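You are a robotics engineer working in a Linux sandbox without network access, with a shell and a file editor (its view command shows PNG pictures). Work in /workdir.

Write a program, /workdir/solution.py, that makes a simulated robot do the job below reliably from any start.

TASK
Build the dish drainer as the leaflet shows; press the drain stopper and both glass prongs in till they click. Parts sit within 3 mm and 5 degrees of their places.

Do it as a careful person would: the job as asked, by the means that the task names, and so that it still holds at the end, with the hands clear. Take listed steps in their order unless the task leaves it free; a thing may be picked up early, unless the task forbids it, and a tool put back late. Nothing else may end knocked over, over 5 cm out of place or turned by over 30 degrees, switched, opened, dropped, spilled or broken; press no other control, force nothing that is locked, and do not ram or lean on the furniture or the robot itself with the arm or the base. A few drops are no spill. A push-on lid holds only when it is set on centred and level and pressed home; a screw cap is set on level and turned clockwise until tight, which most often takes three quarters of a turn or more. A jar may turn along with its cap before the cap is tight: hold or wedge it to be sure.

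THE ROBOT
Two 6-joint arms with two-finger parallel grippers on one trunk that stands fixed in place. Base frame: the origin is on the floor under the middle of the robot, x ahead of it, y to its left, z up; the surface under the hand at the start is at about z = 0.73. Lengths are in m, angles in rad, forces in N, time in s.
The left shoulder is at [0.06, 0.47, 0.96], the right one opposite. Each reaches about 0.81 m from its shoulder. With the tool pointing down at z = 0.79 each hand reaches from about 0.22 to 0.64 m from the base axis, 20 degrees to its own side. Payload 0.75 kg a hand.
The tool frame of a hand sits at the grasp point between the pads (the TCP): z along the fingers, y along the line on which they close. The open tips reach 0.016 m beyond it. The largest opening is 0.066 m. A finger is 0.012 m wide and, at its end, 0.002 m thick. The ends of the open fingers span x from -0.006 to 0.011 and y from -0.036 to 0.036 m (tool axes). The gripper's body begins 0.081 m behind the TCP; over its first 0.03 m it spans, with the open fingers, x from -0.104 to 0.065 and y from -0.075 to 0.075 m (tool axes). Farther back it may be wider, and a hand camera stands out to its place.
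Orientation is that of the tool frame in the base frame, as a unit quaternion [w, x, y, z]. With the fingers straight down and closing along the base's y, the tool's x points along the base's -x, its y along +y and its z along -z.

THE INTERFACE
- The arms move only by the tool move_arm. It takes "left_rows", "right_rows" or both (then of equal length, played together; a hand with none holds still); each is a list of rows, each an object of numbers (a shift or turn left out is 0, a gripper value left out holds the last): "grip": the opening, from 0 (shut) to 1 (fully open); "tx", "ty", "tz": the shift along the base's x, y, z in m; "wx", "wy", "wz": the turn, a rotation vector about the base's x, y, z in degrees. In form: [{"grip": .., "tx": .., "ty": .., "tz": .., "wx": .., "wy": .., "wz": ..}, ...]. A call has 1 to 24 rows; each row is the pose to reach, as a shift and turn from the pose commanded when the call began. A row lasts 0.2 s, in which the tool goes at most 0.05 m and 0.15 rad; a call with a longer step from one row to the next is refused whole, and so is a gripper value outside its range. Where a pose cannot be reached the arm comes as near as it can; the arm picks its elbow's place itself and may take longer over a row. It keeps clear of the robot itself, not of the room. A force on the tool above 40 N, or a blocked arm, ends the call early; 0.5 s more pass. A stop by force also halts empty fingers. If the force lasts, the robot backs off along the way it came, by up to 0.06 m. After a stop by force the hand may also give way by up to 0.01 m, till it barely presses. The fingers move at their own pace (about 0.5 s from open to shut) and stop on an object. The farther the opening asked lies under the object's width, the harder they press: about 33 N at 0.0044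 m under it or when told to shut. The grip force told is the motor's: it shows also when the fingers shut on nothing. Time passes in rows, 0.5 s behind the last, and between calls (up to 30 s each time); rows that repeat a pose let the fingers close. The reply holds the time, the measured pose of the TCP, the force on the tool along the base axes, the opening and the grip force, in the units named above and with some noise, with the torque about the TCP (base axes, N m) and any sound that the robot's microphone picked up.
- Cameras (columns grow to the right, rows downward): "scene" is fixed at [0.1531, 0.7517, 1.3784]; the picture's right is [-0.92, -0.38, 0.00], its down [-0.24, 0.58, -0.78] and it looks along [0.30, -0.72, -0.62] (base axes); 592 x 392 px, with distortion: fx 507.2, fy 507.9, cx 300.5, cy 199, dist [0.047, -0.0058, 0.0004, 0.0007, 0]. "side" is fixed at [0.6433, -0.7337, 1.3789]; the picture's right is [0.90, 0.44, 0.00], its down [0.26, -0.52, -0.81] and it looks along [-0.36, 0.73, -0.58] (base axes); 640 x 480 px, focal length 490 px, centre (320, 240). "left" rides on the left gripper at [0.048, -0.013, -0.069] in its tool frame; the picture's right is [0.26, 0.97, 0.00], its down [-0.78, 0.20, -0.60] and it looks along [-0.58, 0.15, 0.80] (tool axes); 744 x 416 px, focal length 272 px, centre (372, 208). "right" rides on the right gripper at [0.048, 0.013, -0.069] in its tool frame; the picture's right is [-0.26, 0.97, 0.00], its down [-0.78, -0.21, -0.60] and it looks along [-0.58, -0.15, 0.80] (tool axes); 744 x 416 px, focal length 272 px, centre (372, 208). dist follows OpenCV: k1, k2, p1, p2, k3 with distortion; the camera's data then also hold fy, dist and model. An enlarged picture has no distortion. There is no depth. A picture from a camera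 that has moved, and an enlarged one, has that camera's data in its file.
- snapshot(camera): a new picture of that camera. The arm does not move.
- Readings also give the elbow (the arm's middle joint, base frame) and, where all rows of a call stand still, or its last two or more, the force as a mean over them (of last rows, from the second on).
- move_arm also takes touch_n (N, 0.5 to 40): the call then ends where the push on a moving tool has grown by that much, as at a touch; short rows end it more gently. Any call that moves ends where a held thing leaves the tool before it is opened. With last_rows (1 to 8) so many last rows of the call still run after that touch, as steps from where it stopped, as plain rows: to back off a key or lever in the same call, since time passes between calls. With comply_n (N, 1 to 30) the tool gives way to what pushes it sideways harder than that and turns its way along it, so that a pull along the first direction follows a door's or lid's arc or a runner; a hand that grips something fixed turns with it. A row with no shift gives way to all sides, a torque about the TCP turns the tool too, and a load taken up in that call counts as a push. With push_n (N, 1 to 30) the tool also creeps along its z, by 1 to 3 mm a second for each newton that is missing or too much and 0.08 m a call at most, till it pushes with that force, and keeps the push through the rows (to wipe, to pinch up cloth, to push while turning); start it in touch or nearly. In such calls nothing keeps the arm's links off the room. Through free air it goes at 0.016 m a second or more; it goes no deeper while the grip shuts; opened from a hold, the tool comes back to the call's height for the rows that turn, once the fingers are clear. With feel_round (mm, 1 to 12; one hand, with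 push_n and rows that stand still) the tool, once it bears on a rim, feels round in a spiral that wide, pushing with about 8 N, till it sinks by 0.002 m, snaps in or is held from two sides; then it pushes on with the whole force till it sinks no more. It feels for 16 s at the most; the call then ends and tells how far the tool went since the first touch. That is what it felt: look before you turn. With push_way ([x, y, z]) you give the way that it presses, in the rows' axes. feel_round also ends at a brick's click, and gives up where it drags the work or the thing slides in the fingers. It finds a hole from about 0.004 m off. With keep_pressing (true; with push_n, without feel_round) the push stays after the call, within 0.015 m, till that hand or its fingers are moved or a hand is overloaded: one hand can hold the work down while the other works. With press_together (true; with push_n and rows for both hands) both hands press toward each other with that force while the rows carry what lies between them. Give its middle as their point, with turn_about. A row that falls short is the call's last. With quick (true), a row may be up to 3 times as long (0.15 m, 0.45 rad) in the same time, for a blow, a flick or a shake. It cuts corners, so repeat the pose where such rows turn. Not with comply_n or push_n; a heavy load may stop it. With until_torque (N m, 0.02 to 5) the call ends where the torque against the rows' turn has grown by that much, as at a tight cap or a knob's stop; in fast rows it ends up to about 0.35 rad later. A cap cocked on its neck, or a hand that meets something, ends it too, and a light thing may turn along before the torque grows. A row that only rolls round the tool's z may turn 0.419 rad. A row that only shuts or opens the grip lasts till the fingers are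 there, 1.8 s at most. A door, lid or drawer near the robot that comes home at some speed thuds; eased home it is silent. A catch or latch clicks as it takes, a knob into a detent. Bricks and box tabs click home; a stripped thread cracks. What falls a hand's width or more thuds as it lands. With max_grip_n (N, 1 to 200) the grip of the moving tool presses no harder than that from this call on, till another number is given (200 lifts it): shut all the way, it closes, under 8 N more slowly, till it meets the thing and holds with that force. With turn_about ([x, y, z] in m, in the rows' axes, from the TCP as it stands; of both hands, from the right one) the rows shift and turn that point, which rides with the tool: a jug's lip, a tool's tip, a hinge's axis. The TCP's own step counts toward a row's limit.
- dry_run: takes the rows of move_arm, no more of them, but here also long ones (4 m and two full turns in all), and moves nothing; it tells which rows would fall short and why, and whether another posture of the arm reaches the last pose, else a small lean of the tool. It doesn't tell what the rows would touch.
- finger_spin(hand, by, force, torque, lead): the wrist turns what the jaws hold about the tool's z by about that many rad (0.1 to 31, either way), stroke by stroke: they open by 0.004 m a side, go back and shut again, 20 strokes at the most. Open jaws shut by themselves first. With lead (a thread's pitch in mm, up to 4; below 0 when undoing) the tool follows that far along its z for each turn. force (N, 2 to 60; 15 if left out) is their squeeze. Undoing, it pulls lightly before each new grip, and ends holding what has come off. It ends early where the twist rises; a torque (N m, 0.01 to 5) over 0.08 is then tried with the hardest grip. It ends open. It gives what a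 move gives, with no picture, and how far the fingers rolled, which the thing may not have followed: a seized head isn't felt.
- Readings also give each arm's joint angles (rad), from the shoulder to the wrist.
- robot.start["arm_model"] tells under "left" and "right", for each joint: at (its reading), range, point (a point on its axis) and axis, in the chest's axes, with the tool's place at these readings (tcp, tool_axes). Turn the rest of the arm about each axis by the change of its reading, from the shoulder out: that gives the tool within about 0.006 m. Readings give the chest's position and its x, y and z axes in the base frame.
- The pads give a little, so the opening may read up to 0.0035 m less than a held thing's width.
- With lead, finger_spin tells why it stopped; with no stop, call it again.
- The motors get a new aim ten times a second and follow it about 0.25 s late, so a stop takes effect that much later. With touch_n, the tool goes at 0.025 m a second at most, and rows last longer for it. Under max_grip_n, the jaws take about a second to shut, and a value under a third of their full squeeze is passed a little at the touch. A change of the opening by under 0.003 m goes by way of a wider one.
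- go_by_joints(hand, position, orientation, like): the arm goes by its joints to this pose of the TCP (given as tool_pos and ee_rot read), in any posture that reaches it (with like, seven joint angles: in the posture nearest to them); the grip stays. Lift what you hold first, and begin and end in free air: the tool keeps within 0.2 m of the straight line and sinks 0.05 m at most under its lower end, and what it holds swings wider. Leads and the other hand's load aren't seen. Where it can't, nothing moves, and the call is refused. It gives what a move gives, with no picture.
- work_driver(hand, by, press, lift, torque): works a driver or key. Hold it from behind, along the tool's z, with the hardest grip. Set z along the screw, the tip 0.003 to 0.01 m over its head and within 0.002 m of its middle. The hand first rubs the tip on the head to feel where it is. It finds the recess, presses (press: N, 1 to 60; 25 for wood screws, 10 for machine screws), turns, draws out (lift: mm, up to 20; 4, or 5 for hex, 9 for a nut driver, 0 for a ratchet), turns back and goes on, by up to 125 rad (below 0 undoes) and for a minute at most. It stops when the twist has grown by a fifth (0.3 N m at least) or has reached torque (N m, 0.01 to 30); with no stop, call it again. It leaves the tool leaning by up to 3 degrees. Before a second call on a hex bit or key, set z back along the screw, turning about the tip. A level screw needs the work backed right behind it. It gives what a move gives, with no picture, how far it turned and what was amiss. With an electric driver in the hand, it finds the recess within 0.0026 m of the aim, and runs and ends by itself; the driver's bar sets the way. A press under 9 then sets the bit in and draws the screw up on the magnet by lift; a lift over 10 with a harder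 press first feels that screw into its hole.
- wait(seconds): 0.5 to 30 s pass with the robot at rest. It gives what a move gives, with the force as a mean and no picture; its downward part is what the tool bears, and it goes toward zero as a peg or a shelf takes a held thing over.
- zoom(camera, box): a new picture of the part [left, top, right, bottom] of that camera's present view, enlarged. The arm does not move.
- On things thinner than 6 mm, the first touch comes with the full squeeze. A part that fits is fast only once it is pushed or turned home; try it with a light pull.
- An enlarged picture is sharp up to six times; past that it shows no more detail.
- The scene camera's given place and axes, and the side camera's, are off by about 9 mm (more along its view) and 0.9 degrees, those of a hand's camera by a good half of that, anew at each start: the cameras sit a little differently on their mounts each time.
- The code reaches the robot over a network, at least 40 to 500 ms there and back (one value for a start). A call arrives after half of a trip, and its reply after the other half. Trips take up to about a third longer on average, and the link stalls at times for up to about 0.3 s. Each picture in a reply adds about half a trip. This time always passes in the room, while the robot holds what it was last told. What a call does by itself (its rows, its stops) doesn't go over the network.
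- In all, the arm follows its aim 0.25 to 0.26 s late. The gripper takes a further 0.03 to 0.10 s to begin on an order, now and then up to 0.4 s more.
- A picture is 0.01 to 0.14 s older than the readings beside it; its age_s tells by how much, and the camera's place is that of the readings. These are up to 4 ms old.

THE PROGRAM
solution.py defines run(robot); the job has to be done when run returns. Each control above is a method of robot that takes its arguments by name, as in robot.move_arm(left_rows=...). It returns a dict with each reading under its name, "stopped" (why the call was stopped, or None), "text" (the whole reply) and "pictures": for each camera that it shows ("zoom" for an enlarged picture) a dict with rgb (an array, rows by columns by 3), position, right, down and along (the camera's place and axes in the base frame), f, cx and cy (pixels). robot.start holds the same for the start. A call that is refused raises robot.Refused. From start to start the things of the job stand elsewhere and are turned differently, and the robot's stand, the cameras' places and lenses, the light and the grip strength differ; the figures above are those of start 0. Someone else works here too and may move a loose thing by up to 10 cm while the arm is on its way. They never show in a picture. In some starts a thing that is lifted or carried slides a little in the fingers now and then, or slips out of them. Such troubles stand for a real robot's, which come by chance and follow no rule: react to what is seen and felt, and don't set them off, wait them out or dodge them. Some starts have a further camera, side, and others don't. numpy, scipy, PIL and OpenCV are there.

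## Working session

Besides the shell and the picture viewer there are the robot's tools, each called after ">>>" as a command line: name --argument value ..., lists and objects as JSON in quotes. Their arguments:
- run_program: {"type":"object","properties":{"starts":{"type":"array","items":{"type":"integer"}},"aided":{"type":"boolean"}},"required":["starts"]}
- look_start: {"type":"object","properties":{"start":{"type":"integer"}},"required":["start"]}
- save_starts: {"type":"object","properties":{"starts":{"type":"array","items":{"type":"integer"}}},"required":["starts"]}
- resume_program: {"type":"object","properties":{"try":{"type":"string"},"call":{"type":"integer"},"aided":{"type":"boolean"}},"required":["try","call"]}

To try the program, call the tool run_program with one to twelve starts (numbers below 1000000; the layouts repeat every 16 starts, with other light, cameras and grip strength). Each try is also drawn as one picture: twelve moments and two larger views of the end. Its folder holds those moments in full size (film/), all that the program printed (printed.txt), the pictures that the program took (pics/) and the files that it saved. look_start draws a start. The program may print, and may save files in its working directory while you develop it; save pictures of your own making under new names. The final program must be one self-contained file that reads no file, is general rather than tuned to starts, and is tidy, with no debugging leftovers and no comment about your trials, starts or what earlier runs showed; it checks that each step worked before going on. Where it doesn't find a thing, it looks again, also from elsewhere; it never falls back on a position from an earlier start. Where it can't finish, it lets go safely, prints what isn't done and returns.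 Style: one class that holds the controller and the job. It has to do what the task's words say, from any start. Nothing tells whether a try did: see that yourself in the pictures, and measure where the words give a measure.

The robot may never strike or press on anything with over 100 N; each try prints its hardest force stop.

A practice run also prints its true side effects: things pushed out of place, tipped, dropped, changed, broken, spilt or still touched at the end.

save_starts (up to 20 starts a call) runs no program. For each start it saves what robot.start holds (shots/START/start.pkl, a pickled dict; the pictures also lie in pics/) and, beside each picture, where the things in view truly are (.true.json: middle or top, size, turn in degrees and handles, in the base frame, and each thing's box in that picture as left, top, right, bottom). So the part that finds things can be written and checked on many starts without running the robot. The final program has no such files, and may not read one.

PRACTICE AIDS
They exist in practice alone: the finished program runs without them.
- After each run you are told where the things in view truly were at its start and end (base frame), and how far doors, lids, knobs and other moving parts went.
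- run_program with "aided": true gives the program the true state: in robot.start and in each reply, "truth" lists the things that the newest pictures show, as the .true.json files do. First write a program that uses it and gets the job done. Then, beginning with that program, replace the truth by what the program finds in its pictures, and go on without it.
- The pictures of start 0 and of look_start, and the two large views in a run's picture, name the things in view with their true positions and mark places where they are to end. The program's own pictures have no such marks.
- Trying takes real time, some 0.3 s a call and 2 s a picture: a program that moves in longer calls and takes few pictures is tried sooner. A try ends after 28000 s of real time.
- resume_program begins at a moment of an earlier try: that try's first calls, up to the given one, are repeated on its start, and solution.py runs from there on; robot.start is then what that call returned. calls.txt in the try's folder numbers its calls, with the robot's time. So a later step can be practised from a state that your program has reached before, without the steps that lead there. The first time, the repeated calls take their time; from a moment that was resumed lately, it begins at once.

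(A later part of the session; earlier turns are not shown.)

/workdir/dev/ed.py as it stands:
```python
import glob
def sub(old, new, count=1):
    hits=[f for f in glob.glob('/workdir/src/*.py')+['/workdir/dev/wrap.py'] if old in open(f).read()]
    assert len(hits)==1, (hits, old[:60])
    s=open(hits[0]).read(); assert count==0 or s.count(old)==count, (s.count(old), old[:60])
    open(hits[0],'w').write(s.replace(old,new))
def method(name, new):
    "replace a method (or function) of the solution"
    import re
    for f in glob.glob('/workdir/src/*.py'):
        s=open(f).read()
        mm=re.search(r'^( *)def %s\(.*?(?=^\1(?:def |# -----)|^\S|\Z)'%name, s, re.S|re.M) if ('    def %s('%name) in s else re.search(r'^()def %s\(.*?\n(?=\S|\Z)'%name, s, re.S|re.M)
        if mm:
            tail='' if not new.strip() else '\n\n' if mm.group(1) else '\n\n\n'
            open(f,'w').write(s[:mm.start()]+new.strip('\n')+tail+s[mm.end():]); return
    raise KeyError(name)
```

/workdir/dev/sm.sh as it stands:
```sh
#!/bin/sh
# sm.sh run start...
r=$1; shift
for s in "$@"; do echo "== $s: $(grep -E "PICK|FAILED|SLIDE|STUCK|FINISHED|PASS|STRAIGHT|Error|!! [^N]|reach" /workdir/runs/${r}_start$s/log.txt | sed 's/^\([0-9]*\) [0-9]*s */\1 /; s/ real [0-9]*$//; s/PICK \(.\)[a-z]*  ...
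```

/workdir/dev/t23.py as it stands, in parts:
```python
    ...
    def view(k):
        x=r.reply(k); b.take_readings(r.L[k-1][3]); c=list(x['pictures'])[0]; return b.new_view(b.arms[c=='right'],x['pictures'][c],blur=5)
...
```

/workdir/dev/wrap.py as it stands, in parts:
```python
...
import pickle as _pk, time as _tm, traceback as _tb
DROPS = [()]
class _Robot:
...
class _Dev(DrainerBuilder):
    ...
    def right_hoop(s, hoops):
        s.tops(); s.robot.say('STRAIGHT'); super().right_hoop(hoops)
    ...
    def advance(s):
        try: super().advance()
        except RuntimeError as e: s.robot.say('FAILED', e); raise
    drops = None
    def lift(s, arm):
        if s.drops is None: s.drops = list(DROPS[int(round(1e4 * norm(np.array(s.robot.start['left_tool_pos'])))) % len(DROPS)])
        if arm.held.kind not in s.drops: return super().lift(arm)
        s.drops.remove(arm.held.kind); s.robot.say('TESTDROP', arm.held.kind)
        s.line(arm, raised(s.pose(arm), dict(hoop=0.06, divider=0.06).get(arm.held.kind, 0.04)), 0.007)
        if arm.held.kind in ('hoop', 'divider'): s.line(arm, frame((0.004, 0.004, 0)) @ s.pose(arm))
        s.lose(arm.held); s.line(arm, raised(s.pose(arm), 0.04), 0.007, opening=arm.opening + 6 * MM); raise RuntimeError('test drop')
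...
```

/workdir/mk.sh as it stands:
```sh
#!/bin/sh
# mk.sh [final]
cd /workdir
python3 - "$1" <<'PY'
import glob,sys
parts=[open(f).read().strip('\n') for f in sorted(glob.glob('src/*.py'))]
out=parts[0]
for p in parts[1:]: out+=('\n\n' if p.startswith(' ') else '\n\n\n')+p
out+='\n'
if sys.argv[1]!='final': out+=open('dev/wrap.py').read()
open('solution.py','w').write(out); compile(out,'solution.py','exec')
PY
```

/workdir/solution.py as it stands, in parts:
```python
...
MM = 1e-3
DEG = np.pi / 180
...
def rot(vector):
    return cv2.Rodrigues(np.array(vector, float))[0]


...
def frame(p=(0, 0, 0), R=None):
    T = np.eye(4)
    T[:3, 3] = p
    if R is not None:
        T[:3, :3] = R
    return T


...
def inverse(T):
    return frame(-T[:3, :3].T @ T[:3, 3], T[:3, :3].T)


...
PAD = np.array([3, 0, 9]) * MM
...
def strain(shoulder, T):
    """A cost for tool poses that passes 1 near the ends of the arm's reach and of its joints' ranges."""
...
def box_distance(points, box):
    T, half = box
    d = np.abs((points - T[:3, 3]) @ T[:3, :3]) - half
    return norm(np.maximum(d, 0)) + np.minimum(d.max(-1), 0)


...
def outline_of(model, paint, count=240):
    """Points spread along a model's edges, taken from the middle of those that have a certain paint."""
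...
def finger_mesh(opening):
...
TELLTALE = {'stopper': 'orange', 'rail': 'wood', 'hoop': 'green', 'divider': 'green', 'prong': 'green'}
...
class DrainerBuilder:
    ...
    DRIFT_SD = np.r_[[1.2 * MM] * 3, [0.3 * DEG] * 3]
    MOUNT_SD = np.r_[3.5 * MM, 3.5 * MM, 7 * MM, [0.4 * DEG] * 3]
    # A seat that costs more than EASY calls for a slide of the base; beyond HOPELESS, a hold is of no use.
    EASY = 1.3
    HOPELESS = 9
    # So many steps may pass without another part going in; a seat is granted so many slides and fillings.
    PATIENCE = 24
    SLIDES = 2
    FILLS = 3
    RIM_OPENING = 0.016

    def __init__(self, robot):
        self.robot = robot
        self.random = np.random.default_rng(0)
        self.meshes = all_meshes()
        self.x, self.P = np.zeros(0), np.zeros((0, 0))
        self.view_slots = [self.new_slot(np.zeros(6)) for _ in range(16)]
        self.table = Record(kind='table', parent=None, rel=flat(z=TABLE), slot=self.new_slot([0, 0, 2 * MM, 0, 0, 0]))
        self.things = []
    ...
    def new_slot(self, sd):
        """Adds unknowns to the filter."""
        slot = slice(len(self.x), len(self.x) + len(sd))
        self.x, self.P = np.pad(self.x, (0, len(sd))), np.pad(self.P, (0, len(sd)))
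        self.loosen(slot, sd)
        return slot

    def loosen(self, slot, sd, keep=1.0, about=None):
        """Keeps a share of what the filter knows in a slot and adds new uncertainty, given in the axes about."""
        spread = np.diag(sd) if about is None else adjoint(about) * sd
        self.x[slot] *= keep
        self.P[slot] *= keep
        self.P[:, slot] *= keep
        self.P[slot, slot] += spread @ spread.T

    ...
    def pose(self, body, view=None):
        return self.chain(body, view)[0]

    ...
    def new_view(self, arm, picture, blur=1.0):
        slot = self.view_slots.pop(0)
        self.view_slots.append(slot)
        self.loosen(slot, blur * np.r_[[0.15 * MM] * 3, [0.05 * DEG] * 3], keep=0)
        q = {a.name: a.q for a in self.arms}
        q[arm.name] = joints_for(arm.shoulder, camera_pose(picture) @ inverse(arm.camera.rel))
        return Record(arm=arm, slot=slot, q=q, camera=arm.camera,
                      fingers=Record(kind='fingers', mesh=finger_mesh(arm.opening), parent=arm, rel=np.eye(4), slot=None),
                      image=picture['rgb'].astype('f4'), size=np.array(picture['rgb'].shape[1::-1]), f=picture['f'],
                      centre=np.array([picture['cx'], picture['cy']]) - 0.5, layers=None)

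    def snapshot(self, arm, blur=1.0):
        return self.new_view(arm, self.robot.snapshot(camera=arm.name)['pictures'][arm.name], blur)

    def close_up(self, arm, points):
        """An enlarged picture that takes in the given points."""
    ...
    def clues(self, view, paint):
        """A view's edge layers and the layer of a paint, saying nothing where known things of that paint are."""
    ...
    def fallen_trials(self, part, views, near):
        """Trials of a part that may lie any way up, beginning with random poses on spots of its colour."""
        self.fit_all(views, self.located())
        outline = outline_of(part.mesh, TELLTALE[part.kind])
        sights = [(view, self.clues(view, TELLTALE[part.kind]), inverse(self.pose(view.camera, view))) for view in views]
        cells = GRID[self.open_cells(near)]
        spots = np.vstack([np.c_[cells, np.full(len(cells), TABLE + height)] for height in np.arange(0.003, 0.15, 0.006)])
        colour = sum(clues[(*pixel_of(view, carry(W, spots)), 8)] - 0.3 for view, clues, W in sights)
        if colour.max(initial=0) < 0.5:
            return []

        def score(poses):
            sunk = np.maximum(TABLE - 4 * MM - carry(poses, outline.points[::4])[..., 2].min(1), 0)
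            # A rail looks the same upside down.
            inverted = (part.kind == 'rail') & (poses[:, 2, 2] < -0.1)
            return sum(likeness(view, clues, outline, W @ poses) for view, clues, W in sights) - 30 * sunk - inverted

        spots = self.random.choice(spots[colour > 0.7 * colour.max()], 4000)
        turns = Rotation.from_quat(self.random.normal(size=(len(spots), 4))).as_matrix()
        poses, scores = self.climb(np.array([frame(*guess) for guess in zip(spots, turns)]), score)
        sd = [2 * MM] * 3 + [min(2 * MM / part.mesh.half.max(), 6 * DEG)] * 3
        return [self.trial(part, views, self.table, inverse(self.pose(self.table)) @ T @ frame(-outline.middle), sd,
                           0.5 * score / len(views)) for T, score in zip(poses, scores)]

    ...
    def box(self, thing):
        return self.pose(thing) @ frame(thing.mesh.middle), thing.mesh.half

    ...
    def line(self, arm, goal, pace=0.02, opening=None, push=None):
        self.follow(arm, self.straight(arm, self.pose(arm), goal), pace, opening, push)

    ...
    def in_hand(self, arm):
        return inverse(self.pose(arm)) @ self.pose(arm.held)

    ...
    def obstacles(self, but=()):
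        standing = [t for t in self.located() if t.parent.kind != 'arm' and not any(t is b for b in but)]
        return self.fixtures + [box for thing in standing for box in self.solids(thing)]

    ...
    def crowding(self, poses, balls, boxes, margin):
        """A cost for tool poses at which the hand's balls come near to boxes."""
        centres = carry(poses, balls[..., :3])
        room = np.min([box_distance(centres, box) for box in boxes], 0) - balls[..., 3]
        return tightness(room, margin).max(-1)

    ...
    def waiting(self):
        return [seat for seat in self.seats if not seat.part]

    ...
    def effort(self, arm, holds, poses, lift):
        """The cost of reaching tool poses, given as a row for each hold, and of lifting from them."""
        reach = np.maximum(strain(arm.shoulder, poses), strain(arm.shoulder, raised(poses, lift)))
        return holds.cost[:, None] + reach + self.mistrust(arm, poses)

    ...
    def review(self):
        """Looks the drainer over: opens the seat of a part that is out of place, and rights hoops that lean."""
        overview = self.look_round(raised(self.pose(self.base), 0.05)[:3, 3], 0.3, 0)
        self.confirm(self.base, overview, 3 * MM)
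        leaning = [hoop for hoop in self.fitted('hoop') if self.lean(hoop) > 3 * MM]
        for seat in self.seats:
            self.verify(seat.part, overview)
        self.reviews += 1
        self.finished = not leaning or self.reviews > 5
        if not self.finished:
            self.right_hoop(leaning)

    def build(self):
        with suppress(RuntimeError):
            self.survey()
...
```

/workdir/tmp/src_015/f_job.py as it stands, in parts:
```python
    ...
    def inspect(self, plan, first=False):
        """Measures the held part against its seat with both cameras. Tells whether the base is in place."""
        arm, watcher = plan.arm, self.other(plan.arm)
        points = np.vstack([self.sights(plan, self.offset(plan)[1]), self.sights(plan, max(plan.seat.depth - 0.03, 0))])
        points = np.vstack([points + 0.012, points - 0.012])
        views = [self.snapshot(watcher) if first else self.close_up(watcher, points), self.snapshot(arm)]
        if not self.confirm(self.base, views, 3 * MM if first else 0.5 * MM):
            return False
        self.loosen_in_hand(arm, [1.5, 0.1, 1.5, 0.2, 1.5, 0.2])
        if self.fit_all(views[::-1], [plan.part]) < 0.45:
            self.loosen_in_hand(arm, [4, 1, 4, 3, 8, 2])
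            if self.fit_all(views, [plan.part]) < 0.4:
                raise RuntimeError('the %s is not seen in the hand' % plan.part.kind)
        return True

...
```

```bash
cd /workdir; for n in 682 780 984 986 1272 1282 1285 1390 1476 1486 1571 1586 1720; do sed -n ${n}p solution.py; done; cat src/b_vis.py | sed -n 1,187p
```

```text
        return Record(kind='arm', name=name, side=side, shoulder=shoulder, q=None, held=None, tool=None, lead=np.zeros(6), failed=[],
                      fingers=Record(kind='fingers', mesh=finger_mesh(arm.opening), parent=arm, rel=np.eye(4), slot=None),
        sights = [(view, self.clues(view, TELLTALE[part.kind]), inverse(self.pose(view.camera, view))) for view in views]
        spots = np.vstack([np.c_[cells, np.full(len(cells), TABLE + height)] for height in np.arange(0.003, 0.15, 0.006)])
        choices = np.array(list(product(range(0, 360, 15), range(-30, 50, 15), (0.17, 0.2, 0.24, 0.28, 0.33, 0.4, 0.5))))
        rays = points + np.linspace(0.06, 0.9, 22)[:, None, None, None] * ((poses @ arm.camera.rel)[:, None, :3, 3] - points)
                cost += (box_distance(rays, self.box(thing)) < 4 * MM).any(0).mean(1) * (0.5 if thing.kind == 'hoop' else 2)
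            cost = strain(arm.shoulder, poses) + 5 * np.maximum(poses[..., 2, 2] + 0.2, 0) + 0.2 * (1 - meetings[:, 2, 2])
        choices = [(x, y, heading + turn, tilt) for x, y, heading in spots for turn in (0, 180) for tilt in (-25, 0, 25)]
            cost = (self.effort(arm, holds, poses, 0) + self.crowding(poses, balls, self.obstacles(family), margin)).max(1)
        # What is fitted first may catch on wrong edges and mislead the rest, so a poor fit is tried the other way round.
        self.loosen(arm.held.slot, sd * np.array([MM, MM, MM, DEG, DEG, DEG]), about=inverse(self.in_hand(arm)) @ frame(PAD))
        views = [self.snapshot(watcher) if first else self.close_up(watcher, np.vstack([points + 0.012, points - 0.012])),
# ---------------------------------------------------------------- pictures

def camera_pose(picture):
    u, _, v = np.linalg.svd(np.array([picture['right'], picture['down'], picture['along']]).T)
    return frame(picture['position'], u @ v)


def project(view, X):
    return view.centre + view.f * X[..., :2] / np.maximum(X[..., 2:], 1e-4)


def pixel_of(view, X):
    """Rows and columns of points in camera axes, held to the picture's border."""
    uv = np.clip(project(view, X) + 0.5, 0, view.size - 1).astype(int)
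    return uv[..., 1], uv[..., 0]


def outside(V, low, high):
    """One bit for each side of a viewing pyramid that a point lies beyond."""
    return np.c_[V[:, :2] < low * V[:, 2:], V[:, :2] > high * V[:, 2:]] @ [1, 2, 4, 8]


def facing(view, scene, up, uv):
    """The scene's faces that turn toward the camera near the pixels uv, with their expected colours."""
    low, high = (uv.min(0) - 8 - view.centre) / view.f, (uv.max(0) + 8 - view.centre) / view.f
    corners, colours = [np.zeros((0, 3, 3))], []
    for model, M in scene:
        if np.bitwise_and.reduce(outside(carry(M, model.corners), low, high)):
            continue
        V, N = carry(M, model.V), model.N @ M[:3, :3].T
        keep = ((N * V[model.F[:, 0]]).sum(1) < 0) & (np.bitwise_and.reduce(outside(V, low, high)[model.F], 1) == 0)
        colour = model.colour[keep]
        colour[:, :3] *= 0.62 + 0.38 * np.maximum(N[keep] @ up, -0.3)[:, None]
        corners.append(V[model.F[keep]])
        colours.append(colour)
    tri = np.concatenate(corners)
    planes = np.cross(tri, np.roll(tri, -1, 1))
    pixels, behind = project(view, tri), (tri[:, :, 2] < MM).any(1)[:, None]
    return Record(planes=planes, volume=(planes[:, 0] * tri[:, 2]).sum(1), colour=np.vstack(colours + [PAINT['table']]),
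                  low=np.where(behind, -1e4, pixels.min(1)).T.astype('f4', order='C'),
                  high=np.where(behind, 1e4, pixels.max(1)).T.astype('f4', order='C'))


def cast(view, faces, uv):
    """Expected colour and depth at the pixels uv."""
    u, v = uv.T.astype('f4')[:, :, None]
    i, j = np.nonzero((u >= faces.low[0]) & (u <= faces.high[0]) & (v >= faces.low[1]) & (v <= faces.high[1]))
    rays = np.c_[(uv - view.centre) / view.f, np.ones(len(uv))]
    sides = np.einsum('ikj,ij->ik', faces.planes[j], rays[i])
    hit = (sides <= 0).all(1)
    i, j = i[hit], j[hit]
    z = faces.volume[j] / np.minimum(sides[hit].sum(1), -1e-18)
    order = np.argsort(-z)
    face, depth = np.full(len(uv), -1), np.full(len(uv), 9.0)
    face[i[order]], depth[i[order]] = j[order], z[order]
    return faces.colour[face], depth


def contour(view, model, M, scene, up, aside=1.5, most=450):
    """Visible edge points of a model at pose M in camera axes, or None where too few show."""
    V = carry(M, model.V)
    front = (((model.N @ M[:3, :3].T) * V[model.F[:, 0]]).sum(1) < 0)[model.pairs]
    code = outside(V, -view.centre / view.f, (view.size - view.centre) / view.f)[model.edges]
    edges = model.edges[((front[:, 0] != front[:, 1]) | (model.sharp & front[:, 0])) & (code[:, 0] & code[:, 1] == 0)]
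    A, D = V[edges[:, 0]], V[edges[:, 1]] - V[edges[:, 0]]
    length = np.r_[0, np.cumsum(view.f * norm(np.cross(D, A)) / norm(A + D / 2) ** 2)]
    s = np.arange(1, length[-1], np.clip(length[-1] / 300, 1.5, 4))
    k = np.searchsorted(length, s) - 1
    X, D = A[k] + ((s - length[k]) / np.diff(length)[k])[:, None] * D[k], D[k]
    uv = project(view, X)
    keep = np.flatnonzero((X[:, 2] > 0.01) & (uv > 3).all(1) & (uv < view.size - 4).all(1))
    if len(keep) < 12:
        return None
    keep = keep[np.linspace(0, len(keep) - 1, min(most, len(keep))).astype(int)]
    faces = facing(view, scene, up, uv[keep])
    keep = keep[cast(view, faces, uv[keep])[1] > X[keep, 2] - 0.6 * MM]
    X, uv, normal = X[keep], uv[keep], np.cross(X[keep], D[keep])[:, :2]
    normal /= norm(normal)[:, None]
    a, b = cast(view, faces, uv + aside * normal)[0], cast(view, faces, uv - aside * normal)[0]
    contrast = np.log((a[:, :3] + 10) / (b[:, :3] + 10))
    light = contrast.mean(1, keepdims=True)
    either = (a[:, 3] != b[:, 3]) & (np.abs(light[:, 0]) < 0.5) & (norm(contrast - light) < 0.2)
    keep = either | (norm(contrast) > 0.12)
    if keep.sum() < 12:
        return None
    # Shadows make slight steps in brightness unreliable, so a change of hue counts in their stead.
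    doubt = np.clip(3 * norm(contrast - light), 0, 0.6)[:, None]
    tint = np.where(either[:, None], 1.0, light - np.clip(light, -doubt, doubt) + 4 * (contrast - light))
    tint *= (1 + 0.7 * doubt) / np.maximum(norm(tint), 1e-9)[:, None]
    X, normal = X[keep], normal[keep]
    slope = np.c_[normal, -(normal * X[:, :2]).sum(1) / X[:, 2]] * (view.f / X[:, 2:]) @ M[:3, :3]
    return Record(uv=uv[keep], normal=normal, tint=tint[keep], either=either[keep], depth=X[:, 2],
                  J=np.c_[slope, np.cross(carry(inverse(M), X), slope)])


def edges_across(view, points, reach):
    """Offsets and merits of the strongest edges of the expected colouring across each contour point."""
    pitch = max(1.0, reach / 18)
    image = view.image if pitch < 1.3 else cv2.GaussianBlur(view.image, (0, 0), 0.45 * pitch)
    s = np.arange(-int(reach / pitch) - 3, int(reach / pitch) + 4) * pitch
    line = points.uv[:, None] + s[:, None] * points.normal[:, None]
    along = (points.normal[:, ::-1] * [pitch, -pitch])[:, None]
    P = np.mean([cv2.remap(image, (line + k * along).astype('f4'), None, cv2.INTER_LINEAR,
                           borderMode=cv2.BORDER_REPLICATE) for k in (-1.5, 0, 1.5)], 0)
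    G = P[:, 3:-1] - P[:, 1:-3] + 0.4 * (P[:, 4:] - P[:, :-4])
    R = (G / ((P[:, 4:] + P[:, :-4]) / 2 + 10) * points.tint[:, None]).sum(2)
    R[points.either] = np.abs(R[points.either])
    tops = np.where((R[:, 1:-1] >= R[:, :-2]) & (R[:, 1:-1] > R[:, 2:]), R[:, 1:-1], 0)
    i, j = np.arange(len(R))[:, None], np.argsort(-tops, 1)[:, :4]
    before, peak, after = ((G[i, j + k] * G[i, j + 1]).sum(2) for k in range(3))
    fine = np.clip(0.5 * (after - before) / np.maximum(2 * peak - before - after, 1e-3), -1, 1)
    height = np.maximum(tops[i, j], 0)
    merit = height ** 2 / (height ** 2 + 0.13 ** 2) * np.sqrt(height / (height[:, :1] + 1e-6))
    return s[j + 3] + fine * pitch, merit


def match(offsets, merit, expected, width):
    """For each contour point, the edge offset near the expected one and the trust in it."""
    share = merit * np.exp(-0.5 * ((offsets - expected[:, None]) / width[:, None]) ** 2)
    total = share.sum(1) + 1e-9
    return (share * offsets).sum(1) / total, (share * merit).sum(1) / (total + 0.1)


# The paints that show in each layer of colour_layers.
LAYERS = [['wood'], ['green'], ['orange'], ['tray', 'floor', 'inner'], ['rim']]
CELL = 0.004
GRID = np.stack(np.meshgrid(np.arange(0.12, 0.85, CELL), np.arange(-0.68, 0.68, CELL), indexing='ij'), -1)


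def colour_layers(view, hidden):
    """How far each pixel is wooden, green, orange, dark, or on a thin bright line, and if it shows."""
    L = np.log(cv2.GaussianBlur(view.image, (0, 0), 0.8) + 6)
    shown = L[~hidden][::7]
    grey = shown[np.ptp(shown, axis=1) < 0.4]
    grey = grey if len(grey) > 100 else shown
    L = L - np.median(grey[grey.mean(1) >= np.percentile(grey.mean(1), 60)], 0)
    red, yellow = L[..., 0] - L[..., 1], L[..., 1] - L[..., 2]
    ridge = cv2.morphologyEx(L.mean(2), cv2.MORPH_TOPHAT, np.ones((7, 7)))

    def above(value, low, high):
        return np.clip((value - low) / (high - low), 0, 1)

    layers = [above(yellow, 0.15, 0.28) * above(red, 0.03, 0.12) * above(-red, -0.52, -0.42),
              above(yellow, 0.2, 0.4) * above(-red, 0.15, 0.3),
              above(yellow, 0.2, 0.4) * above(red, 0.42, 0.55),
              above(-L.mean(2), 0.1, 0.6) * above(-yellow, -0.3, -0.18),
              cv2.dilate(above(ridge, 0.06, 0.2) * above(L.mean(2), -0.4, -0.2), np.ones((3, 3))), np.ones_like(red)]
    return (np.stack(layers, -1) * ~hidden[..., None]).astype('f4')


def edge_layers(view):
    """How much more of an edge each pixel has than its surroundings, for eight directions across the edge."""
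    L = np.log(cv2.GaussianBlur(view.image, (0, 0), 0.8) + 10)
    gradient = cv2.Sobel(L, -1, 1, 0) + 1j * cv2.Sobel(L, -1, 0, 1)
    layers = []
    for angle in np.arange(8) * np.pi / 8:
        g = gradient * np.exp(-1j * angle)
        height = np.maximum(np.abs(g.real) - 1.5 * np.abs(g.imag), 0).max(2).astype('f4')
        edge = cv2.dilate(height ** 2 / (height ** 2 + 0.2 ** 2), np.ones((2, 2)))
        layers.append(cv2.GaussianBlur(edge, (0, 0), 1.2) - 0.7 * cv2.blur(edge, (31, 31)))
    return np.stack(layers, -1)


def likeness(view, clues, outline, poses):
    """A quick score for many poses in camera axes: edges under the outline, and the colour under its painted points."""
    X, R = carry(poses, outline.points), poses[:, :3, :3]
    offset = np.einsum('nij,ni->nj', R, poses[:, :3, 3])
    one, two = (offset @ N.T + (N * outline.points).sum(1) < 0 for N in outline.normals)
    shows = (one != two) | (outline.sharp & one)
    across = np.cross(X, outline.directions @ np.swapaxes(R, 1, 2))
    direction = np.round(np.arctan2(across[..., 1], across[..., 0]) * 8 / np.pi).astype(int) % 8
    v, u = pixel_of(view, X)
    edges = (clues[v, u, direction] * shows).sum(1) / (shows.sum(1) + 1)
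    return 2 * edges + clues[v, u, 8][:, outline.painted].mean(1)


def footprint_score(layer, triangles):
    """At each cell, how well a layer fills the triangles' outline and leaves a band round it empty."""
    reach = int(np.abs(triangles).max() / CELL) + 6
    inside = np.zeros((2 * reach + 1,) * 2, np.uint8)
    for corners in np.round((triangles[..., ::-1] / CELL + reach) * 16).astype(np.int32):
        cv2.fillConvexPoly(inside, corners, 1, shift=4)
    band = cv2.dilate(inside, np.ones((9, 9))) - cv2.dilate(inside, np.ones((3, 3)))
    kernel = (inside / inside.sum() - band / band.sum()).astype('f4')
    return cv2.filter2D(layer, -1, kernel, borderType=cv2.BORDER_CONSTANT)
```

```bash
cd /workdir/dev; cat > e5.py <<'E'
from ed import *
sub('''q=None, held=None, tool=None, lead=np.zeros(6), failed=[],
                      joint_slot=self.new_slot(self.JOINT_SD), drift_slot=self.new_slot(self.DRIFT_SD))''',
'''q=None, lead=np.zeros(6),
                      held=None, tool=None, failed=[],
                      joint_slot=self.new_slot(self.JOINT_SD), drift_slot=self.new_slot(self.DRIFT_SD))''')
sub('''        return Record(arm=arm, slot=slot, q=q, camera=arm.camera,
                      fingers=Record(kind='fingers', mesh=finger_mesh(arm.opening), parent=arm, rel=np.eye(4), slot=None),
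''','''        fingers = Record(kind='fingers', mesh=finger_mesh(arm.opening), parent=arm, rel=np.eye(4), slot=None)
        return Record(arm=arm, slot=slot, q=q, camera=arm.camera, fingers=fingers,
''')
sub('''        outline = outline_of(part.mesh, TELLTALE[part.kind])
        sights = [(view, self.clues(view, TELLTALE[part.kind]), inverse(self.pose(view.camera, view))) for view in views]
''','''        paint = TELLTALE[part.kind]
        outline = outline_of(part.mesh, paint)
        sights = [(view, self.clues(view, paint), inverse(self.pose(view.camera, view))) for view in views]
''')
sub("TABLE + height)] for height in np.arange(0.003, 0.15, 0.006)])","TABLE + z)] for z in np.arange(0.003, 0.15, 0.006)])")
sub("        choices = np.array(list(product(range(0, 360, 15), range(-30, 50, 15), (0.17, 0.2, 0.24, 0.28, 0.33, 0.4, 0.5))))",
"        distances = (0.17, 0.2, 0.24, 0.28, 0.33, 0.4, 0.5)\n        choices = np.array(list(product(range(0, 360, 15), range(-30, 50, 15), distances)))")
sub("        rays = points + np.linspace(0.06, 0.9, 22)[:, None, None, None] * ((poses @ arm.camera.rel)[:, None, :3, 3] - points)",
"        eyes = (poses @ arm.camera.rel)[:, None, :3, 3]\n        rays = points + np.linspace(0.06, 0.9, 22)[:, None, None, None] * (eyes - points)")
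sub("                cost += (box_distance(rays, self.box(thing)) < 4 * MM).any(0).mean(1) * (0.5 if thing.kind == 'hoop' else 2)",
"                hidden = (box_distance(rays, self.box(thing)) < 4 * MM).any(0).mean(1)\n                cost += hidden * (0.5 if thing.kind == 'hoop' else 2)")
sub("            cost = strain(arm.shoulder, poses) + 5 * np.maximum(poses[..., 2, 2] + 0.2, 0) + 0.2 * (1 - meetings[:, 2, 2])\n            return cost,",
"            upturn = 5 * np.maximum(poses[..., 2, 2] + 0.2, 0) + 0.2 * (1 - meetings[:, 2, 2])\n            return strain(arm.shoulder, poses) + upturn,")
sub("        choices = [(x, y, heading + turn, tilt) for x, y, heading in spots for turn in (0, 180) for tilt in (-25, 0, 25)]",
"        choices = [(x, y, h + turn, tilt) for (x, y, h), turn, tilt in product(spots, (0, 180), (-25, 0, 25))]")
sub('''            cost = (self.effort(arm, holds, poses, 0) + self.crowding(poses, balls, self.obstacles(family), margin)).max(1)
            cost += self.crowding''','''            cost = self.effort(arm, holds, poses, 0) + self.crowding(poses, balls, self.obstacles(family), margin)
            cost = cost.max(1) + self.crowding''')
sub("# What is fitted first may catch on wrong edges and mislead the rest, so a poor fit is tried the other way round.",
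"# What is fitted first may catch on wrong edges and mislead the rest, so a poor fit is tried in reverse.")
sub("        self.loosen(arm.held.slot, sd * np.array([MM, MM, MM, DEG, DEG, DEG]), about=inverse(self.in_hand(arm)) @ frame(PAD))",
'''        """Adds uncertainty to a held part's place, in mm and degrees about the pads."""
        self.loosen(arm.held.slot, sd * np.repeat([MM, DEG], 3), about=inverse(self.in_hand(arm)) @ frame(PAD))''')
sub('''        views = [self.snapshot(watcher) if first else self.close_up(watcher, np.vstack([points + 0.012, points - 0.012])),
                 self.snapshot(plan.arm)]
''','''        points = np.vstack([points + 0.012, points - 0.012])
        views = [self.snapshot(watcher) if first else self.close_up(watcher, points), self.snapshot(plan.arm)]
''')
sub('''        self.reviews += 1
        self.finished = not leaning or self.reviews > 5
        if not self.finished:
            self.right_hoop(leaning)
''','''        self.reviews += 1
        self.finished = not leaning or self.reviews >= self.REVIEWS
        if not self.finished:
            self.right_hoop(leaning)
        elif leaning:
            print('All parts are in, but a hoop still leans.')
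''')
sub('''    FILLS = 3
''','''    FILLS = 3
    REVIEWS = 9
''')
s=open('/workdir/dev/wrap.py').read()
s=s.replace("DROPS = [()]","DROPS = [('stopper',)]; STOP_AT = 1")
s=s.replace('''        try: super().advance()
''','''        if STOP_AT and len(s.waiting()) <= 12 - STOP_AT: s.finished = True; return
        try: super().advance()
''')
s=s.replace('''        if arm.held.kind in ('hoop', 'divider'): s.line''','''        if arm.held.kind == 'stopper': s.line(arm, s.pose(arm) @ frame(R=rot((0, 0.6 * np.sign(s.pose(arm)[2, 0] + 0.1), 0))))
        if arm.held.kind in ('hoop', 'divider'): s.line''')
open('/workdir/dev/wrap.py','w').write(s)
E
python3 e5.py; cd ..; ./mk.sh final; python3 dev/chk.py; ./mk.sh; cp solution.py tmp/sol_026.py; cd dev; python3 t9.py 4 12
```

```text
lines 2001 long []
4  sR30/0:0.8 rL5/0:0.1[SLIDE l[-6  1]] rL5/0:0.3 hL0/0:0.0 hL0/0:0.0 hL5/0:0.1 hL15/0:0.1 hL25/0:0.3 cR30/0:0.4 dR50/0:0.8 pR10/0:0.0 pR15/0:0.1 31s
12  sR5/0:0.9 rR0/0:0.1 rR35/0:0.8[SLIDE r[-10   3]] hL5/0:0.1 hL15/0:0.1 hL20/0:0.4 hL25/0:2.0 hL20/0:2.2>R60/19(29) cR0/0:0.1 dR5/0:0.1 pR0/0:0.0 pR0/0:0.0 31s
```

>>> run_program --starts '[42,43,44,45,46,48]' --aided true

```text
start 42: the program ran to its end; ended at 124 s after 75 calls; force stops 0; side effects: none; picture: runs/026_start42/film.png
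truly, at the start (base frame, m): drainer base middle [0.571, 0.01, 0.742], turned -89.0 degrees; drainer rail middle [0.419, 0.261, 0.741], turned -96.0 degrees; drainer rail middle [0.386, -0.091, 0.741], turned -91.0 degrees; plate hoop middle [0.604, 0.447, 0.789], turned -118.0 degrees; plate hoop middle [0.586, 0.413, 0.789], turned -118.0 degrees; plate hoop middle [0.568, 0.38, 0.789], turned -118.0 degrees; plate hoop middle [0.55, 0.346, 0.789], turned -118.0 degrees; plate hoop middle [0.532, 0.313, 0.789], turned -118.0 degrees; cutlery cup middle [0.437, -0.345, 0.775], turned 45.0 degrees; cup divider middle [0.549, -0.297, 0.792], turned -73.0 degrees; glass prong middle [0.709, -0.201, 0.793], turned 91.0 degrees; glass prong middle [0.71, -0.253, 0.793], turned 91.0 degrees; drain stopper middle [0.48, -0.244, 0.743], turned 84.0 degrees
truly, at the end (base frame, m): drainer base middle [0.571, 0.01, 0.742], turned -89.0 degrees; drainer rail middle [0.419, 0.261, 0.741], turned -96.0 degrees; drainer rail middle [0.386, -0.091, 0.741], turned -91.0 degrees; plate hoop middle [0.604, 0.447, 0.789], turned -118.0 degrees; plate hoop middle [0.586, 0.413, 0.789], turned -118.0 degrees; plate hoop middle [0.568, 0.38, 0.789], turned -118.0 degrees; plate hoop middle [0.55, 0.346, 0.789], turned -118.0 degrees; plate hoop middle [0.532, 0.313, 0.789], turned -118.0 degrees; cutlery cup middle [0.437, -0.345, 0.775], turned 45.0 degrees; cup divider middle [0.549, -0.297, 0.792], turned -73.0 degrees; glass prong middle [0.709, -0.201, 0.793], turned 91.0 degrees; glass prong middle [0.71, -0.253, 0.793], turned 91.0 degrees; drain stopper middle [0.498, -0.1, 0.754], turned 84.0 degrees; divider rack middle [0.549, -0.297, 0.75], turned -73.0 degrees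; hoop holder middle [0.568, 0.38, 0.752], turned -118.0 degrees
Setback: test drop
Not fitted: rail, rail, hoop, hoop, hoop, hoop, hoop, cup, divider, prong, prong

start 43: the program ran to its end; ended at 206 s after 118 calls; force stops 0; side effects: none; picture: runs/026_start43/film.png
truly, at the start (base frame, m): drainer base middle [0.552, 0.047, 0.742], turned -86.0 degrees; drainer rail middle [0.365, 0.237, 0.741], turned 68.0 degrees; drainer rail middle [0.337, -0.167, 0.741], turned 90.0 degrees; plate hoop middle [0.553, 0.441, 0.789], turned -100.0 degrees; plate hoop middle [0.546, 0.404, 0.789], turned -100.0 degrees; plate hoop middle [0.54, 0.366, 0.789], turned -100.0 degrees; plate hoop middle [0.533, 0.329, 0.789], turned -100.0 degrees; plate hoop middle [0.527, 0.291, 0.789], turned -100.0 degrees; cutlery cup middle [0.424, -0.212, 0.775], turned 20.0 degrees; cup divider middle [0.509, -0.293, 0.792], turned -98.0 degrees; glass prong middle [0.591, -0.193, 0.793], turned 93.0 degrees; glass prong middle [0.593, -0.245, 0.793], turned 93.0 degrees; drain stopper middle [0.529, -0.378, 0.743], turned -3.0 degrees; divider rack middle [0.509, -0.293, 0.75], turned -98.0 degrees; prong holder middle [0.592, -0.219, 0.74], turned -87.0 degrees; hoop holder middle [0.54, 0.366, 0.752], turned -100.0 degrees
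truly, at the end (base frame, m): drainer base middle [0.552, 0.047, 0.742], turned -86.0 degrees; drainer rail middle [0.365, 0.237, 0.741], turned 68.0 degrees; drainer rail middle [0.337, -0.167, 0.741], turned 90.0 degrees; plate hoop middle [0.553, 0.441, 0.789], turned -100.0 degrees; plate hoop middle [0.546, 0.404, 0.789], turned -100.0 degrees; plate hoop middle [0.54, 0.366, 0.789], turned -100.0 degrees; plate hoop middle [0.533, 0.329, 0.789], turned -100.0 degrees; plate hoop middle [0.527, 0.291, 0.789], turned -100.0 degrees; cutlery cup middle [0.424, -0.212, 0.775], turned 20.0 degrees; cup divider middle [0.509, -0.293, 0.792], turned -98.0 degrees; glass prong middle [0.591, -0.193, 0.793], turned 93.0 degrees; glass prong middle [0.593, -0.245, 0.793], turned 93.0 degrees; drain stopper middle [0.484, -0.066, 0.754], turned -78.0 degrees; divider rack middle [0.509, -0.293, 0.75], turned -98.0 degrees; hoop holder middle [0.54, 0.366, 0.752], turned -100.0 degrees; prong holder middle [0.592, -0.219, 0.74], turned -87.0 degrees
Setback: the fingers missed the stopper
Setback: test drop
Not fitted: rail, rail, hoop, hoop, hoop, hoop, hoop, cup, divider, prong, prong

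start 44: the program ran to its end; ended at 132 s after 78 calls; force stops 0; side effects: none; picture: runs/026_start44/film.png
truly, at the start (base frame, m): drainer base middle [0.474, -0.095, 0.742], turned -92.0 degrees; drainer rail middle [0.303, 0.167, 0.741], turned -103.0 degrees; drainer rail middle [0.325, -0.089, 0.741], turned -86.0 degrees; plate hoop middle [0.496, 0.3, 0.789], turned -112.0 degrees; plate hoop middle [0.481, 0.264, 0.789], turned -112.0 degrees; plate hoop middle [0.466, 0.229, 0.789], turned -112.0 degrees; plate hoop middle [0.452, 0.194, 0.789], turned -112.0 degrees; plate hoop middle [0.437, 0.159, 0.789], turned -112.0 degrees; cutlery cup middle [0.431, -0.313, 0.775], turned -94.0 degrees; cup divider middle [0.447, -0.404, 0.792], turned -55.0 degrees; glass prong middle [0.564, -0.309, 0.793], turned 90.0 degrees; glass prong middle [0.564, -0.361, 0.793], turned 90.0 degrees; drain stopper middle [0.371, -0.373, 0.743], turned 84.0 degrees; divider rack middle [0.447, -0.404, 0.75], turned -55.0 degrees; prong holder middle [0.564, -0.335, 0.74], turned -90.0 degrees; hoop holder middle [0.466, 0.229, 0.752], turned -112.0 degrees
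truly, at the end (base frame, m): drainer base middle [0.474, -0.095, 0.742], turned -92.0 degrees; drainer rail middle [0.303, 0.167, 0.741], turned -103.0 degrees; drainer rail middle [0.325, -0.089, 0.741], turned -86.0 degrees; plate hoop middle [0.496, 0.3, 0.789], turned -112.0 degrees; plate hoop middle [0.481, 0.264, 0.789], turned -112.0 degrees; plate hoop middle [0.466, 0.229, 0.789], turned -112.0 degrees; plate hoop middle [0.452, 0.194, 0.789], turned -112.0 degrees; plate hoop middle [0.437, 0.159, 0.789], turned -112.0 degrees; cutlery cup middle [0.431, -0.313, 0.775], turned -94.0 degrees; cup divider middle [0.447, -0.404, 0.792], turned -55.0 degrees; glass prong middle [0.564, -0.309, 0.793], turned 90.0 degrees; glass prong middle [0.564, -0.361, 0.793], turned 90.0 degrees; drain stopper middle [0.396, -0.201, 0.754], turned -121.0 degrees; divider rack middle [0.447, -0.404, 0.75], turned -55.0 degrees; prong holder middle [0.564, -0.335, 0.74], turned -90.0 degrees; hoop holder middle [0.466, 0.229, 0.752], turned -112.0 degrees
Setback: test drop
Not fitted: rail, rail, hoop, hoop, hoop, hoop, hoop, cup, divider, prong, prong

start 45: the program ran to its end; ended at 297 s after 167 calls; force stops 1, the hardest at 45 N; side effects: none; picture: runs/026_start45/film.png
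truly, at the start (base frame, m): drainer base middle [0.543, -0.07, 0.742], turned -90.0 degrees; drainer rail middle [0.369, -0.004, 0.741], turned -115.0 degrees; drainer rail middle [0.366, -0.306, 0.741], turned 91.0 degrees; plate hoop middle [0.567, 0.336, 0.789], turned -98.0 degrees; plate hoop middle [0.561, 0.299, 0.789], turned -98.0 degrees; plate hoop middle [0.556, 0.261, 0.789], turned -98.0 degrees; plate hoop middle [0.551, 0.223, 0.789], turned -98.0 degrees; plate hoop middle [0.546, 0.186, 0.789], turned -98.0 degrees; cutlery cup middle [0.595, -0.423, 0.775], turned -75.0 degrees; cup divider middle [0.481, -0.313, 0.792], turned -63.0 degrees; glass prong middle [0.597, -0.284, 0.793], turned 88.0 degrees; glass prong middle [0.595, -0.336, 0.793], turned 88.0 degrees; drain stopper middle [0.423, -0.495, 0.743], turned -177.0 degrees; divider rack middle [0.481, -0.313, 0.75], turned -63.0 degrees; prong holder middle [0.596, -0.31, 0.74], turned -92.0 degrees; hoop holder middle [0.556, 0.261, 0.752], turned -98.0 degrees
truly, at the end (base frame, m): drainer base middle [0.543, -0.07, 0.742], turned -90.0 degrees; drainer rail middle [0.369, -0.004, 0.741], turned -115.0 degrees; drainer rail middle [0.366, -0.306, 0.741], turned 91.0 degrees; plate hoop middle [0.567, 0.336, 0.789], turned -98.0 degrees; plate hoop middle [0.561, 0.299, 0.789], turned -98.0 degrees; plate hoop middle [0.556, 0.261, 0.789], turned -98.0 degrees; plate hoop middle [0.551, 0.223, 0.789], turned -98.0 degrees; plate hoop middle [0.546, 0.186, 0.789], turned -98.0 degrees; cutlery cup middle [0.558, -0.45, 0.775], turned -85.0 degrees; cup divider middle [0.481, -0.313, 0.792], turned -63.0 degrees; glass prong middle [0.597, -0.284, 0.793], turned 88.0 degrees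; glass prong middle [0.595, -0.336, 0.793], turned 88.0 degrees; drain stopper middle [0.469, -0.179, 0.754], turned 29.0 degrees; divider rack middle [0.481, -0.313, 0.75], turned -63.0 degrees; hoop holder middle [0.556, 0.261, 0.752], turned -98.0 degrees; prong holder middle [0.596, -0.31, 0.74], turned -92.0 degrees
Setback: test drop
Setback: stopped in row 4 (right hand): the force on the tool passed its limit at 45 N (the readings are from after the stop); the commanded pose is now the measured one
Setback: the fingers do not get to the stopper
Setback: the stopper is not where it was
Setback: right hand out of reach, approached as far as the arm can
Setback: right hand out of reach, approached as far as the arm can
Not fitted: rail, rail, hoop, hoop, hoop, hoop, hoop, cup, divider, prong, prong

start 46: the program ran to its end; ended at 178 s after 96 calls; force stops 0; side effects: none; picture: runs/026_start46/film.png
truly, at the start (base frame, m): drainer base middle [0.427, -0.129, 0.742], turned 90.0 degrees; drainer rail middle [0.248, 0.086, 0.741], turned -82.0 degrees; drainer rail middle [0.269, -0.189, 0.741], turned -97.0 degrees; plate hoop middle [0.418, 0.282, 0.789], turned -60.0 degrees; plate hoop middle [0.437, 0.249, 0.789], turned -60.0 degrees; plate hoop middle [0.455, 0.216, 0.789], turned -60.0 degrees; plate hoop middle [0.474, 0.183, 0.789], turned -60.0 degrees; plate hoop middle [0.493, 0.15, 0.789], turned -60.0 degrees; cutlery cup middle [0.542, -0.487, 0.775], turned 139.0 degrees; cup divider middle [0.261, -0.358, 0.792], turned -121.0 degrees; glass prong middle [0.527, -0.337, 0.793], turned 90.0 degrees; glass prong middle [0.527, -0.389, 0.793], turned 90.0 degrees; drain stopper middle [0.404, -0.453, 0.743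], turned 169.0 degrees; prong holder middle [0.527, -0.363, 0.74], turned -90.0 degrees; divider rack middle [0.261, -0.358, 0.75], turned -121.0 degrees; leaflet middle [0.671, -0.142, 0.863], turned -91.0 degrees
truly, at the end (base frame, m): drainer base middle [0.427, -0.128, 0.742], turned 90.0 degrees; drainer rail middle [0.248, 0.086, 0.741], turned -82.0 degrees; drainer rail middle [0.269, -0.189, 0.741], turned -97.0 degrees; plate hoop middle [0.418, 0.282, 0.789], turned -60.0 degrees; plate hoop middle [0.437, 0.249, 0.789], turned -60.0 degrees; plate hoop middle [0.455, 0.216, 0.789], turned -60.0 degrees; plate hoop middle [0.474, 0.183, 0.789], turned -60.0 degrees; plate hoop middle [0.493, 0.15, 0.789], turned -60.0 degrees; cutlery cup middle [0.542, -0.487, 0.775], turned 139.0 degrees; cup divider middle [0.261, -0.358, 0.792], turned -121.0 degrees; glass prong middle [0.527, -0.337, 0.793], turned 90.0 degrees; glass prong middle [0.527, -0.389, 0.793], turned 90.0 degrees; drain stopper middle [0.5, -0.019, 0.754], turned -75.0 degrees; divider rack middle [0.261, -0.358, 0.75], turned -121.0 degrees; prong holder middle [0.527, -0.363, 0.74], turned -90.0 degrees; short mould wall middle [0.402, 0.635, 0.767], turned -90.0 degrees
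Setback: test drop
Not fitted: rail, rail, hoop, hoop, hoop, hoop, hoop, cup, divider, prong, prong

start 48: the program ran to its end; ended at 146 s after 78 calls; force stops 0; side effects: none; picture: runs/026_start48/film.png
truly, at the start (base frame, m): drainer base middle [0.494, -0.008, 0.742], turned -89.0 degrees; drainer rail middle [0.273, 0.077, 0.741], turned -92.0 degrees; drainer rail middle [0.328, -0.156, 0.741], turned -76.0 degrees; plate hoop middle [0.434, 0.403, 0.789], turned -82.0 degrees; plate hoop middle [0.439, 0.365, 0.789], turned -82.0 degrees; plate hoop middle [0.444, 0.327, 0.789], turned -82.0 degrees; plate hoop middle [0.449, 0.29, 0.789], turned -82.0 degrees; plate hoop middle [0.454, 0.252, 0.789], turned -82.0 degrees; cutlery cup middle [0.439, -0.251, 0.775], turned -87.0 degrees; cup divider middle [0.412, -0.374, 0.792], turned -81.0 degrees; glass prong middle [0.618, -0.279, 0.793], turned 99.0 degrees; glass prong middle [0.626, -0.331, 0.793], turned 99.0 degrees; drain stopper middle [0.309, -0.291, 0.743], turned -37.0 degrees; divider rack middle [0.412, -0.374, 0.75], turned -81.0 degrees; prong holder middle [0.622, -0.305, 0.74], turned -81.0 degrees; hoop holder middle [0.444, 0.327, 0.752], turned -82.0 degrees
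truly, at the end (base frame, m): drainer base middle [0.494, -0.008, 0.742], turned -89.0 degrees; drainer rail middle [0.273, 0.077, 0.741], turned -92.0 degrees; drainer rail middle [0.328, -0.156, 0.741], turned -76.0 degrees; plate hoop middle [0.434, 0.403, 0.789], turned -82.0 degrees; plate hoop middle [0.439, 0.365, 0.789], turned -82.0 degrees; plate hoop middle [0.444, 0.327, 0.789], turned -82.0 degrees; plate hoop middle [0.449, 0.29, 0.789], turned -82.0 degrees; plate hoop middle [0.454, 0.252, 0.789], turned -82.0 degrees; cutlery cup middle [0.439, -0.251, 0.775], turned -87.0 degrees; cup divider middle [0.412, -0.374, 0.792], turned -81.0 degrees; glass prong middle [0.618, -0.279, 0.793], turned 99.0 degrees; glass prong middle [0.626, -0.331, 0.793], turned 99.0 degrees; drain stopper middle [0.421, -0.118, 0.754], turned 95.0 degrees; divider rack middle [0.412, -0.374, 0.75], turned -81.0 degrees; hoop holder middle [0.444, 0.327, 0.752], turned -82.0 degrees; prong holder middle [0.622, -0.305, 0.74], turned -81.0 degrees
Setback: test drop
Not fitted: rail, rail, hoop, hoop, hoop, hoop, hoop, cup, divider, prong, prong
```

```bash
cd /workdir/dev; ./sm.sh 026 42 43 44 45 46 48 | cut -c1-700; grep -B6 -A1 "missed" ../runs/026_start43/log.txt | cut -c1-130; grep -v watch ../runs/026_start45/log.txt | sed -n 17,60p | cut -c1-170
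```

```text
== 42: 12 sR5/0|24 FAILED test drop|36 sR5/0|75 FINISHED real 164 cpu 21|
== 43: 12 sR5/0|24 FAILED the fingers missed the stopper|37 sR5/0|49 FAILED test drop|61 sR140/1|73 PASS stopper L35/0|118 FINISHED real 252 cpu 30|
== 44: 12 sR35/0|24 FAILED test drop|37 sR35/0|78 FINISHED real 178 cpu 22|
== 45: 12 sR0/0|24 FAILED test drop|36 sR10/0|43 !! stopped in row 4 (right hand): the force on the tool p|46 FAILED stopped in row 4 (right hand): the force on the to|46 sR35/0|57 FAILED the fingers do not get to the stopper|57 sR20/0|62 FAILED the stopper is not where it was|63 !! None None [('right hand out of reach, approached as fa|63 FAILED right hand out of reach, approached as far as the |67 !! None None [('right hand out of reach, approached as fa|67 FAILED right hand out of reach, approached as far as the |68 !! None None [('right hand out of reach, approached as fa|86 sR40/0|98 PASS stopper L110/2|119 PASS stopper R0/0|167 FINISHED real 353 cpu 38|
== 46: 12 sR20/0|24 FAILED test drop|37 sR125/2|50 PASS stopper L30/0|96 FINISHED real 222 cpu 23|
== 48: 12 sR5/0|24 FAILED test drop|36 sR30/0|78 FINISHED real 185 cpu 21|
14 23s   confirm stopper True [0.8 2.7 0.3][-0.0 0.0 0.4] sth:0.66/203 sth:0.66/203
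16 25s   confirm stopper True [0.4 -0.3 0.2][-0.0 0.0 0.9] sth:0.64/213 sth:0.64/213
17 27s     steer [-2.0 -0.7 -1.0][0.2 0.4 -0.3] push None F [-16 -4 3]
19 29s     steer [-2.1 -0.4 -1.6][-0.1 0.2 -0.1] push None F [-14 -3 5]
21 32s   grip 0.0000 0.0234
23 34s   grip 0.0360 0.0363
24 36s FAILED the fingers missed the stopper
25 39s   watch right True cam-target [-123 13 316]
30 55s find stopper True [0.419 -0.497 0.735] -93 table err [3.7 -2.2 -0.8] tilt 39.2/52
36 71s find stopper True [0.417 -0.495 0.737] -32 table err [3.6 -1.6 -0.4] tilt 52.5/52
36 71s PICK stopper R10/0 real 89
38 78s   confirm stopper True [0.0 0.2 0.8][0.3 -0.3 -0.0] sth:0.66/202 sth:0.66/202
40 80s   confirm stopper True [0.0 -0.2 -0.3][-0.2 -0.2 -0.2] sth:0.63/208 sth:0.63/208
41 82s     steer [2.9 -4.2 2.7][-0.6 -0.3 -1.0] push None F [8 -2 27]
43 86s   !! stopped in row 4 (right hand): the force on the tool passed its limit at 45 N (the readings are from after the stop); the commanded pose is now the measured o
45 88s   grip 0.0360 0.0355
46 90s FAILED stopped in row 4 (right hand): the force on the tool passed its limit at 45 N (the readings are from after the stop); the commanded pose is now the measured
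46 90s PICK stopper R35/0 real 109
48 93s   confirm stopper True [0.7 0.9 0.6][-0.1 0.3 0.3] sth:0.68/188
50 95s   confirm stopper True [0.1 -0.1 0.2][-0.2 -0.1 0.5] sth:0.65/199 sth:0.65/200
51 96s     steer [-1.3 1.6 -2.5][0.0 0.4 -0.3] push None F [-5 0 5]
53 99s     steer [6.5 0.2 5.9][0.2 -1.4 0.2] push None F [6 -1 15]
54 101s     steer [4.3 -0.2 5.2][0.1 -0.9 0.3] push None F [3 -1 18]
56 103s   grip 0.0360 0.0355
57 105s FAILED the fingers do not get to the stopper
57 105s PICK stopper R20/0 real 125
59 108s   confirm stopper False [0.0 0.0 -731.3][0.0 0.0 0.0] sth:0.38/188 sth:0.38/188
61 111s   grip 0.0655 0.0655
62 113s FAILED the stopper is not where it was
63 114s   !! None None [('right hand out of reach, approached as far as the arm can', 'row 2 (row 2: joint 5 at its end (1 is at the shoulder); short by 0.029 m and 0.0 r
63 114s FAILED right hand out of reach, approached as far as the arm can
67 124s   !! None None [('right hand out of reach, approached as far as the arm can', 'row 2 (row 2: joint 5 at its end (1 is at the shoulder); short by 0.032 m and 0.0 r
67 124s FAILED right hand out of reach, approached as far as the arm can
68 125s   !! None None [('right hand out of reach, approached as far as the arm can', 'row 2 (row 2: joint 5 at its end (1 is at the shoulder); short by 0.022 m and 0.0 r
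80 140s find stopper True [0.427 -0.486 0.750] -36 table err [0.9 -4.4 -3.5] tilt 131.5/52
86 158s find stopper True [0.418 -0.496 0.737] -10 table err [3.0 -1.4 -0.0] tilt 52.2/52
86 158s PICK stopper R40/0 real 189
89 172s   confirm stopper True [0.1 -1.2 0.7][-0.6 -0.4 -0.1] sth:0.64/186 sth:0.64/186
91 174s   confirm stopper True [0.0 0.2 0.3][0.4 0.3 -0.1] sth:0.66/186
92 176s     steer [-0.4 0.1 0.2][0.3 -0.6 -0.2] push None F [-3 -0 5]
94 179s     steer [0.5 1.0 0.4][0.3 0.0 -0.1] push None F [3 2 4]
96 181s   grip 0.0000 0.0125
98 184s   held  sth:0.55/140 inhand [-0.9 0.1 -0.8][0.1 -3.1 0.1] err [2.2 -2.2 1.5] tilt 54.4/52
98 184s PASS stopper L110/2
105 203s   held  sth:0.46/147 inhand [-0.3 -0.0 0.2][0.0 0.8 0.1] err [2.0 -3.1 -0.5] tilt 43.8/44
106 203s   held  stf:0.75/94 inhand [0.2 -0.0 -1.3][0.1 0.7 0.1] err [-0.3 -2.4 1.4] tilt 44.1/44
106 203s   confirm stopper True [-1.8 0.8 1.8][-0.2 -0.6 -0.4]
108 206s   held  stf:0.75/129 inhand [0.2 0.2 0.5][-0.5 1.1 -0.4] err [-0.4 -1.8 0.9] tilt 43.3/44
108 206s   confirm stopper True [0.4 -0.2 -1.1][-1.1 0.1 -0.9]
109 207s     steer [1.4 -1.3 -0.2][0.1 -0.3 0.4] push None F [-12 8 2]
111 210s     steer [-0.2 0.2 0.6][-0.0 -0.0 0.1] push None F [-11 10 2]
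113 212s   grip 0.0000 0.0238
```

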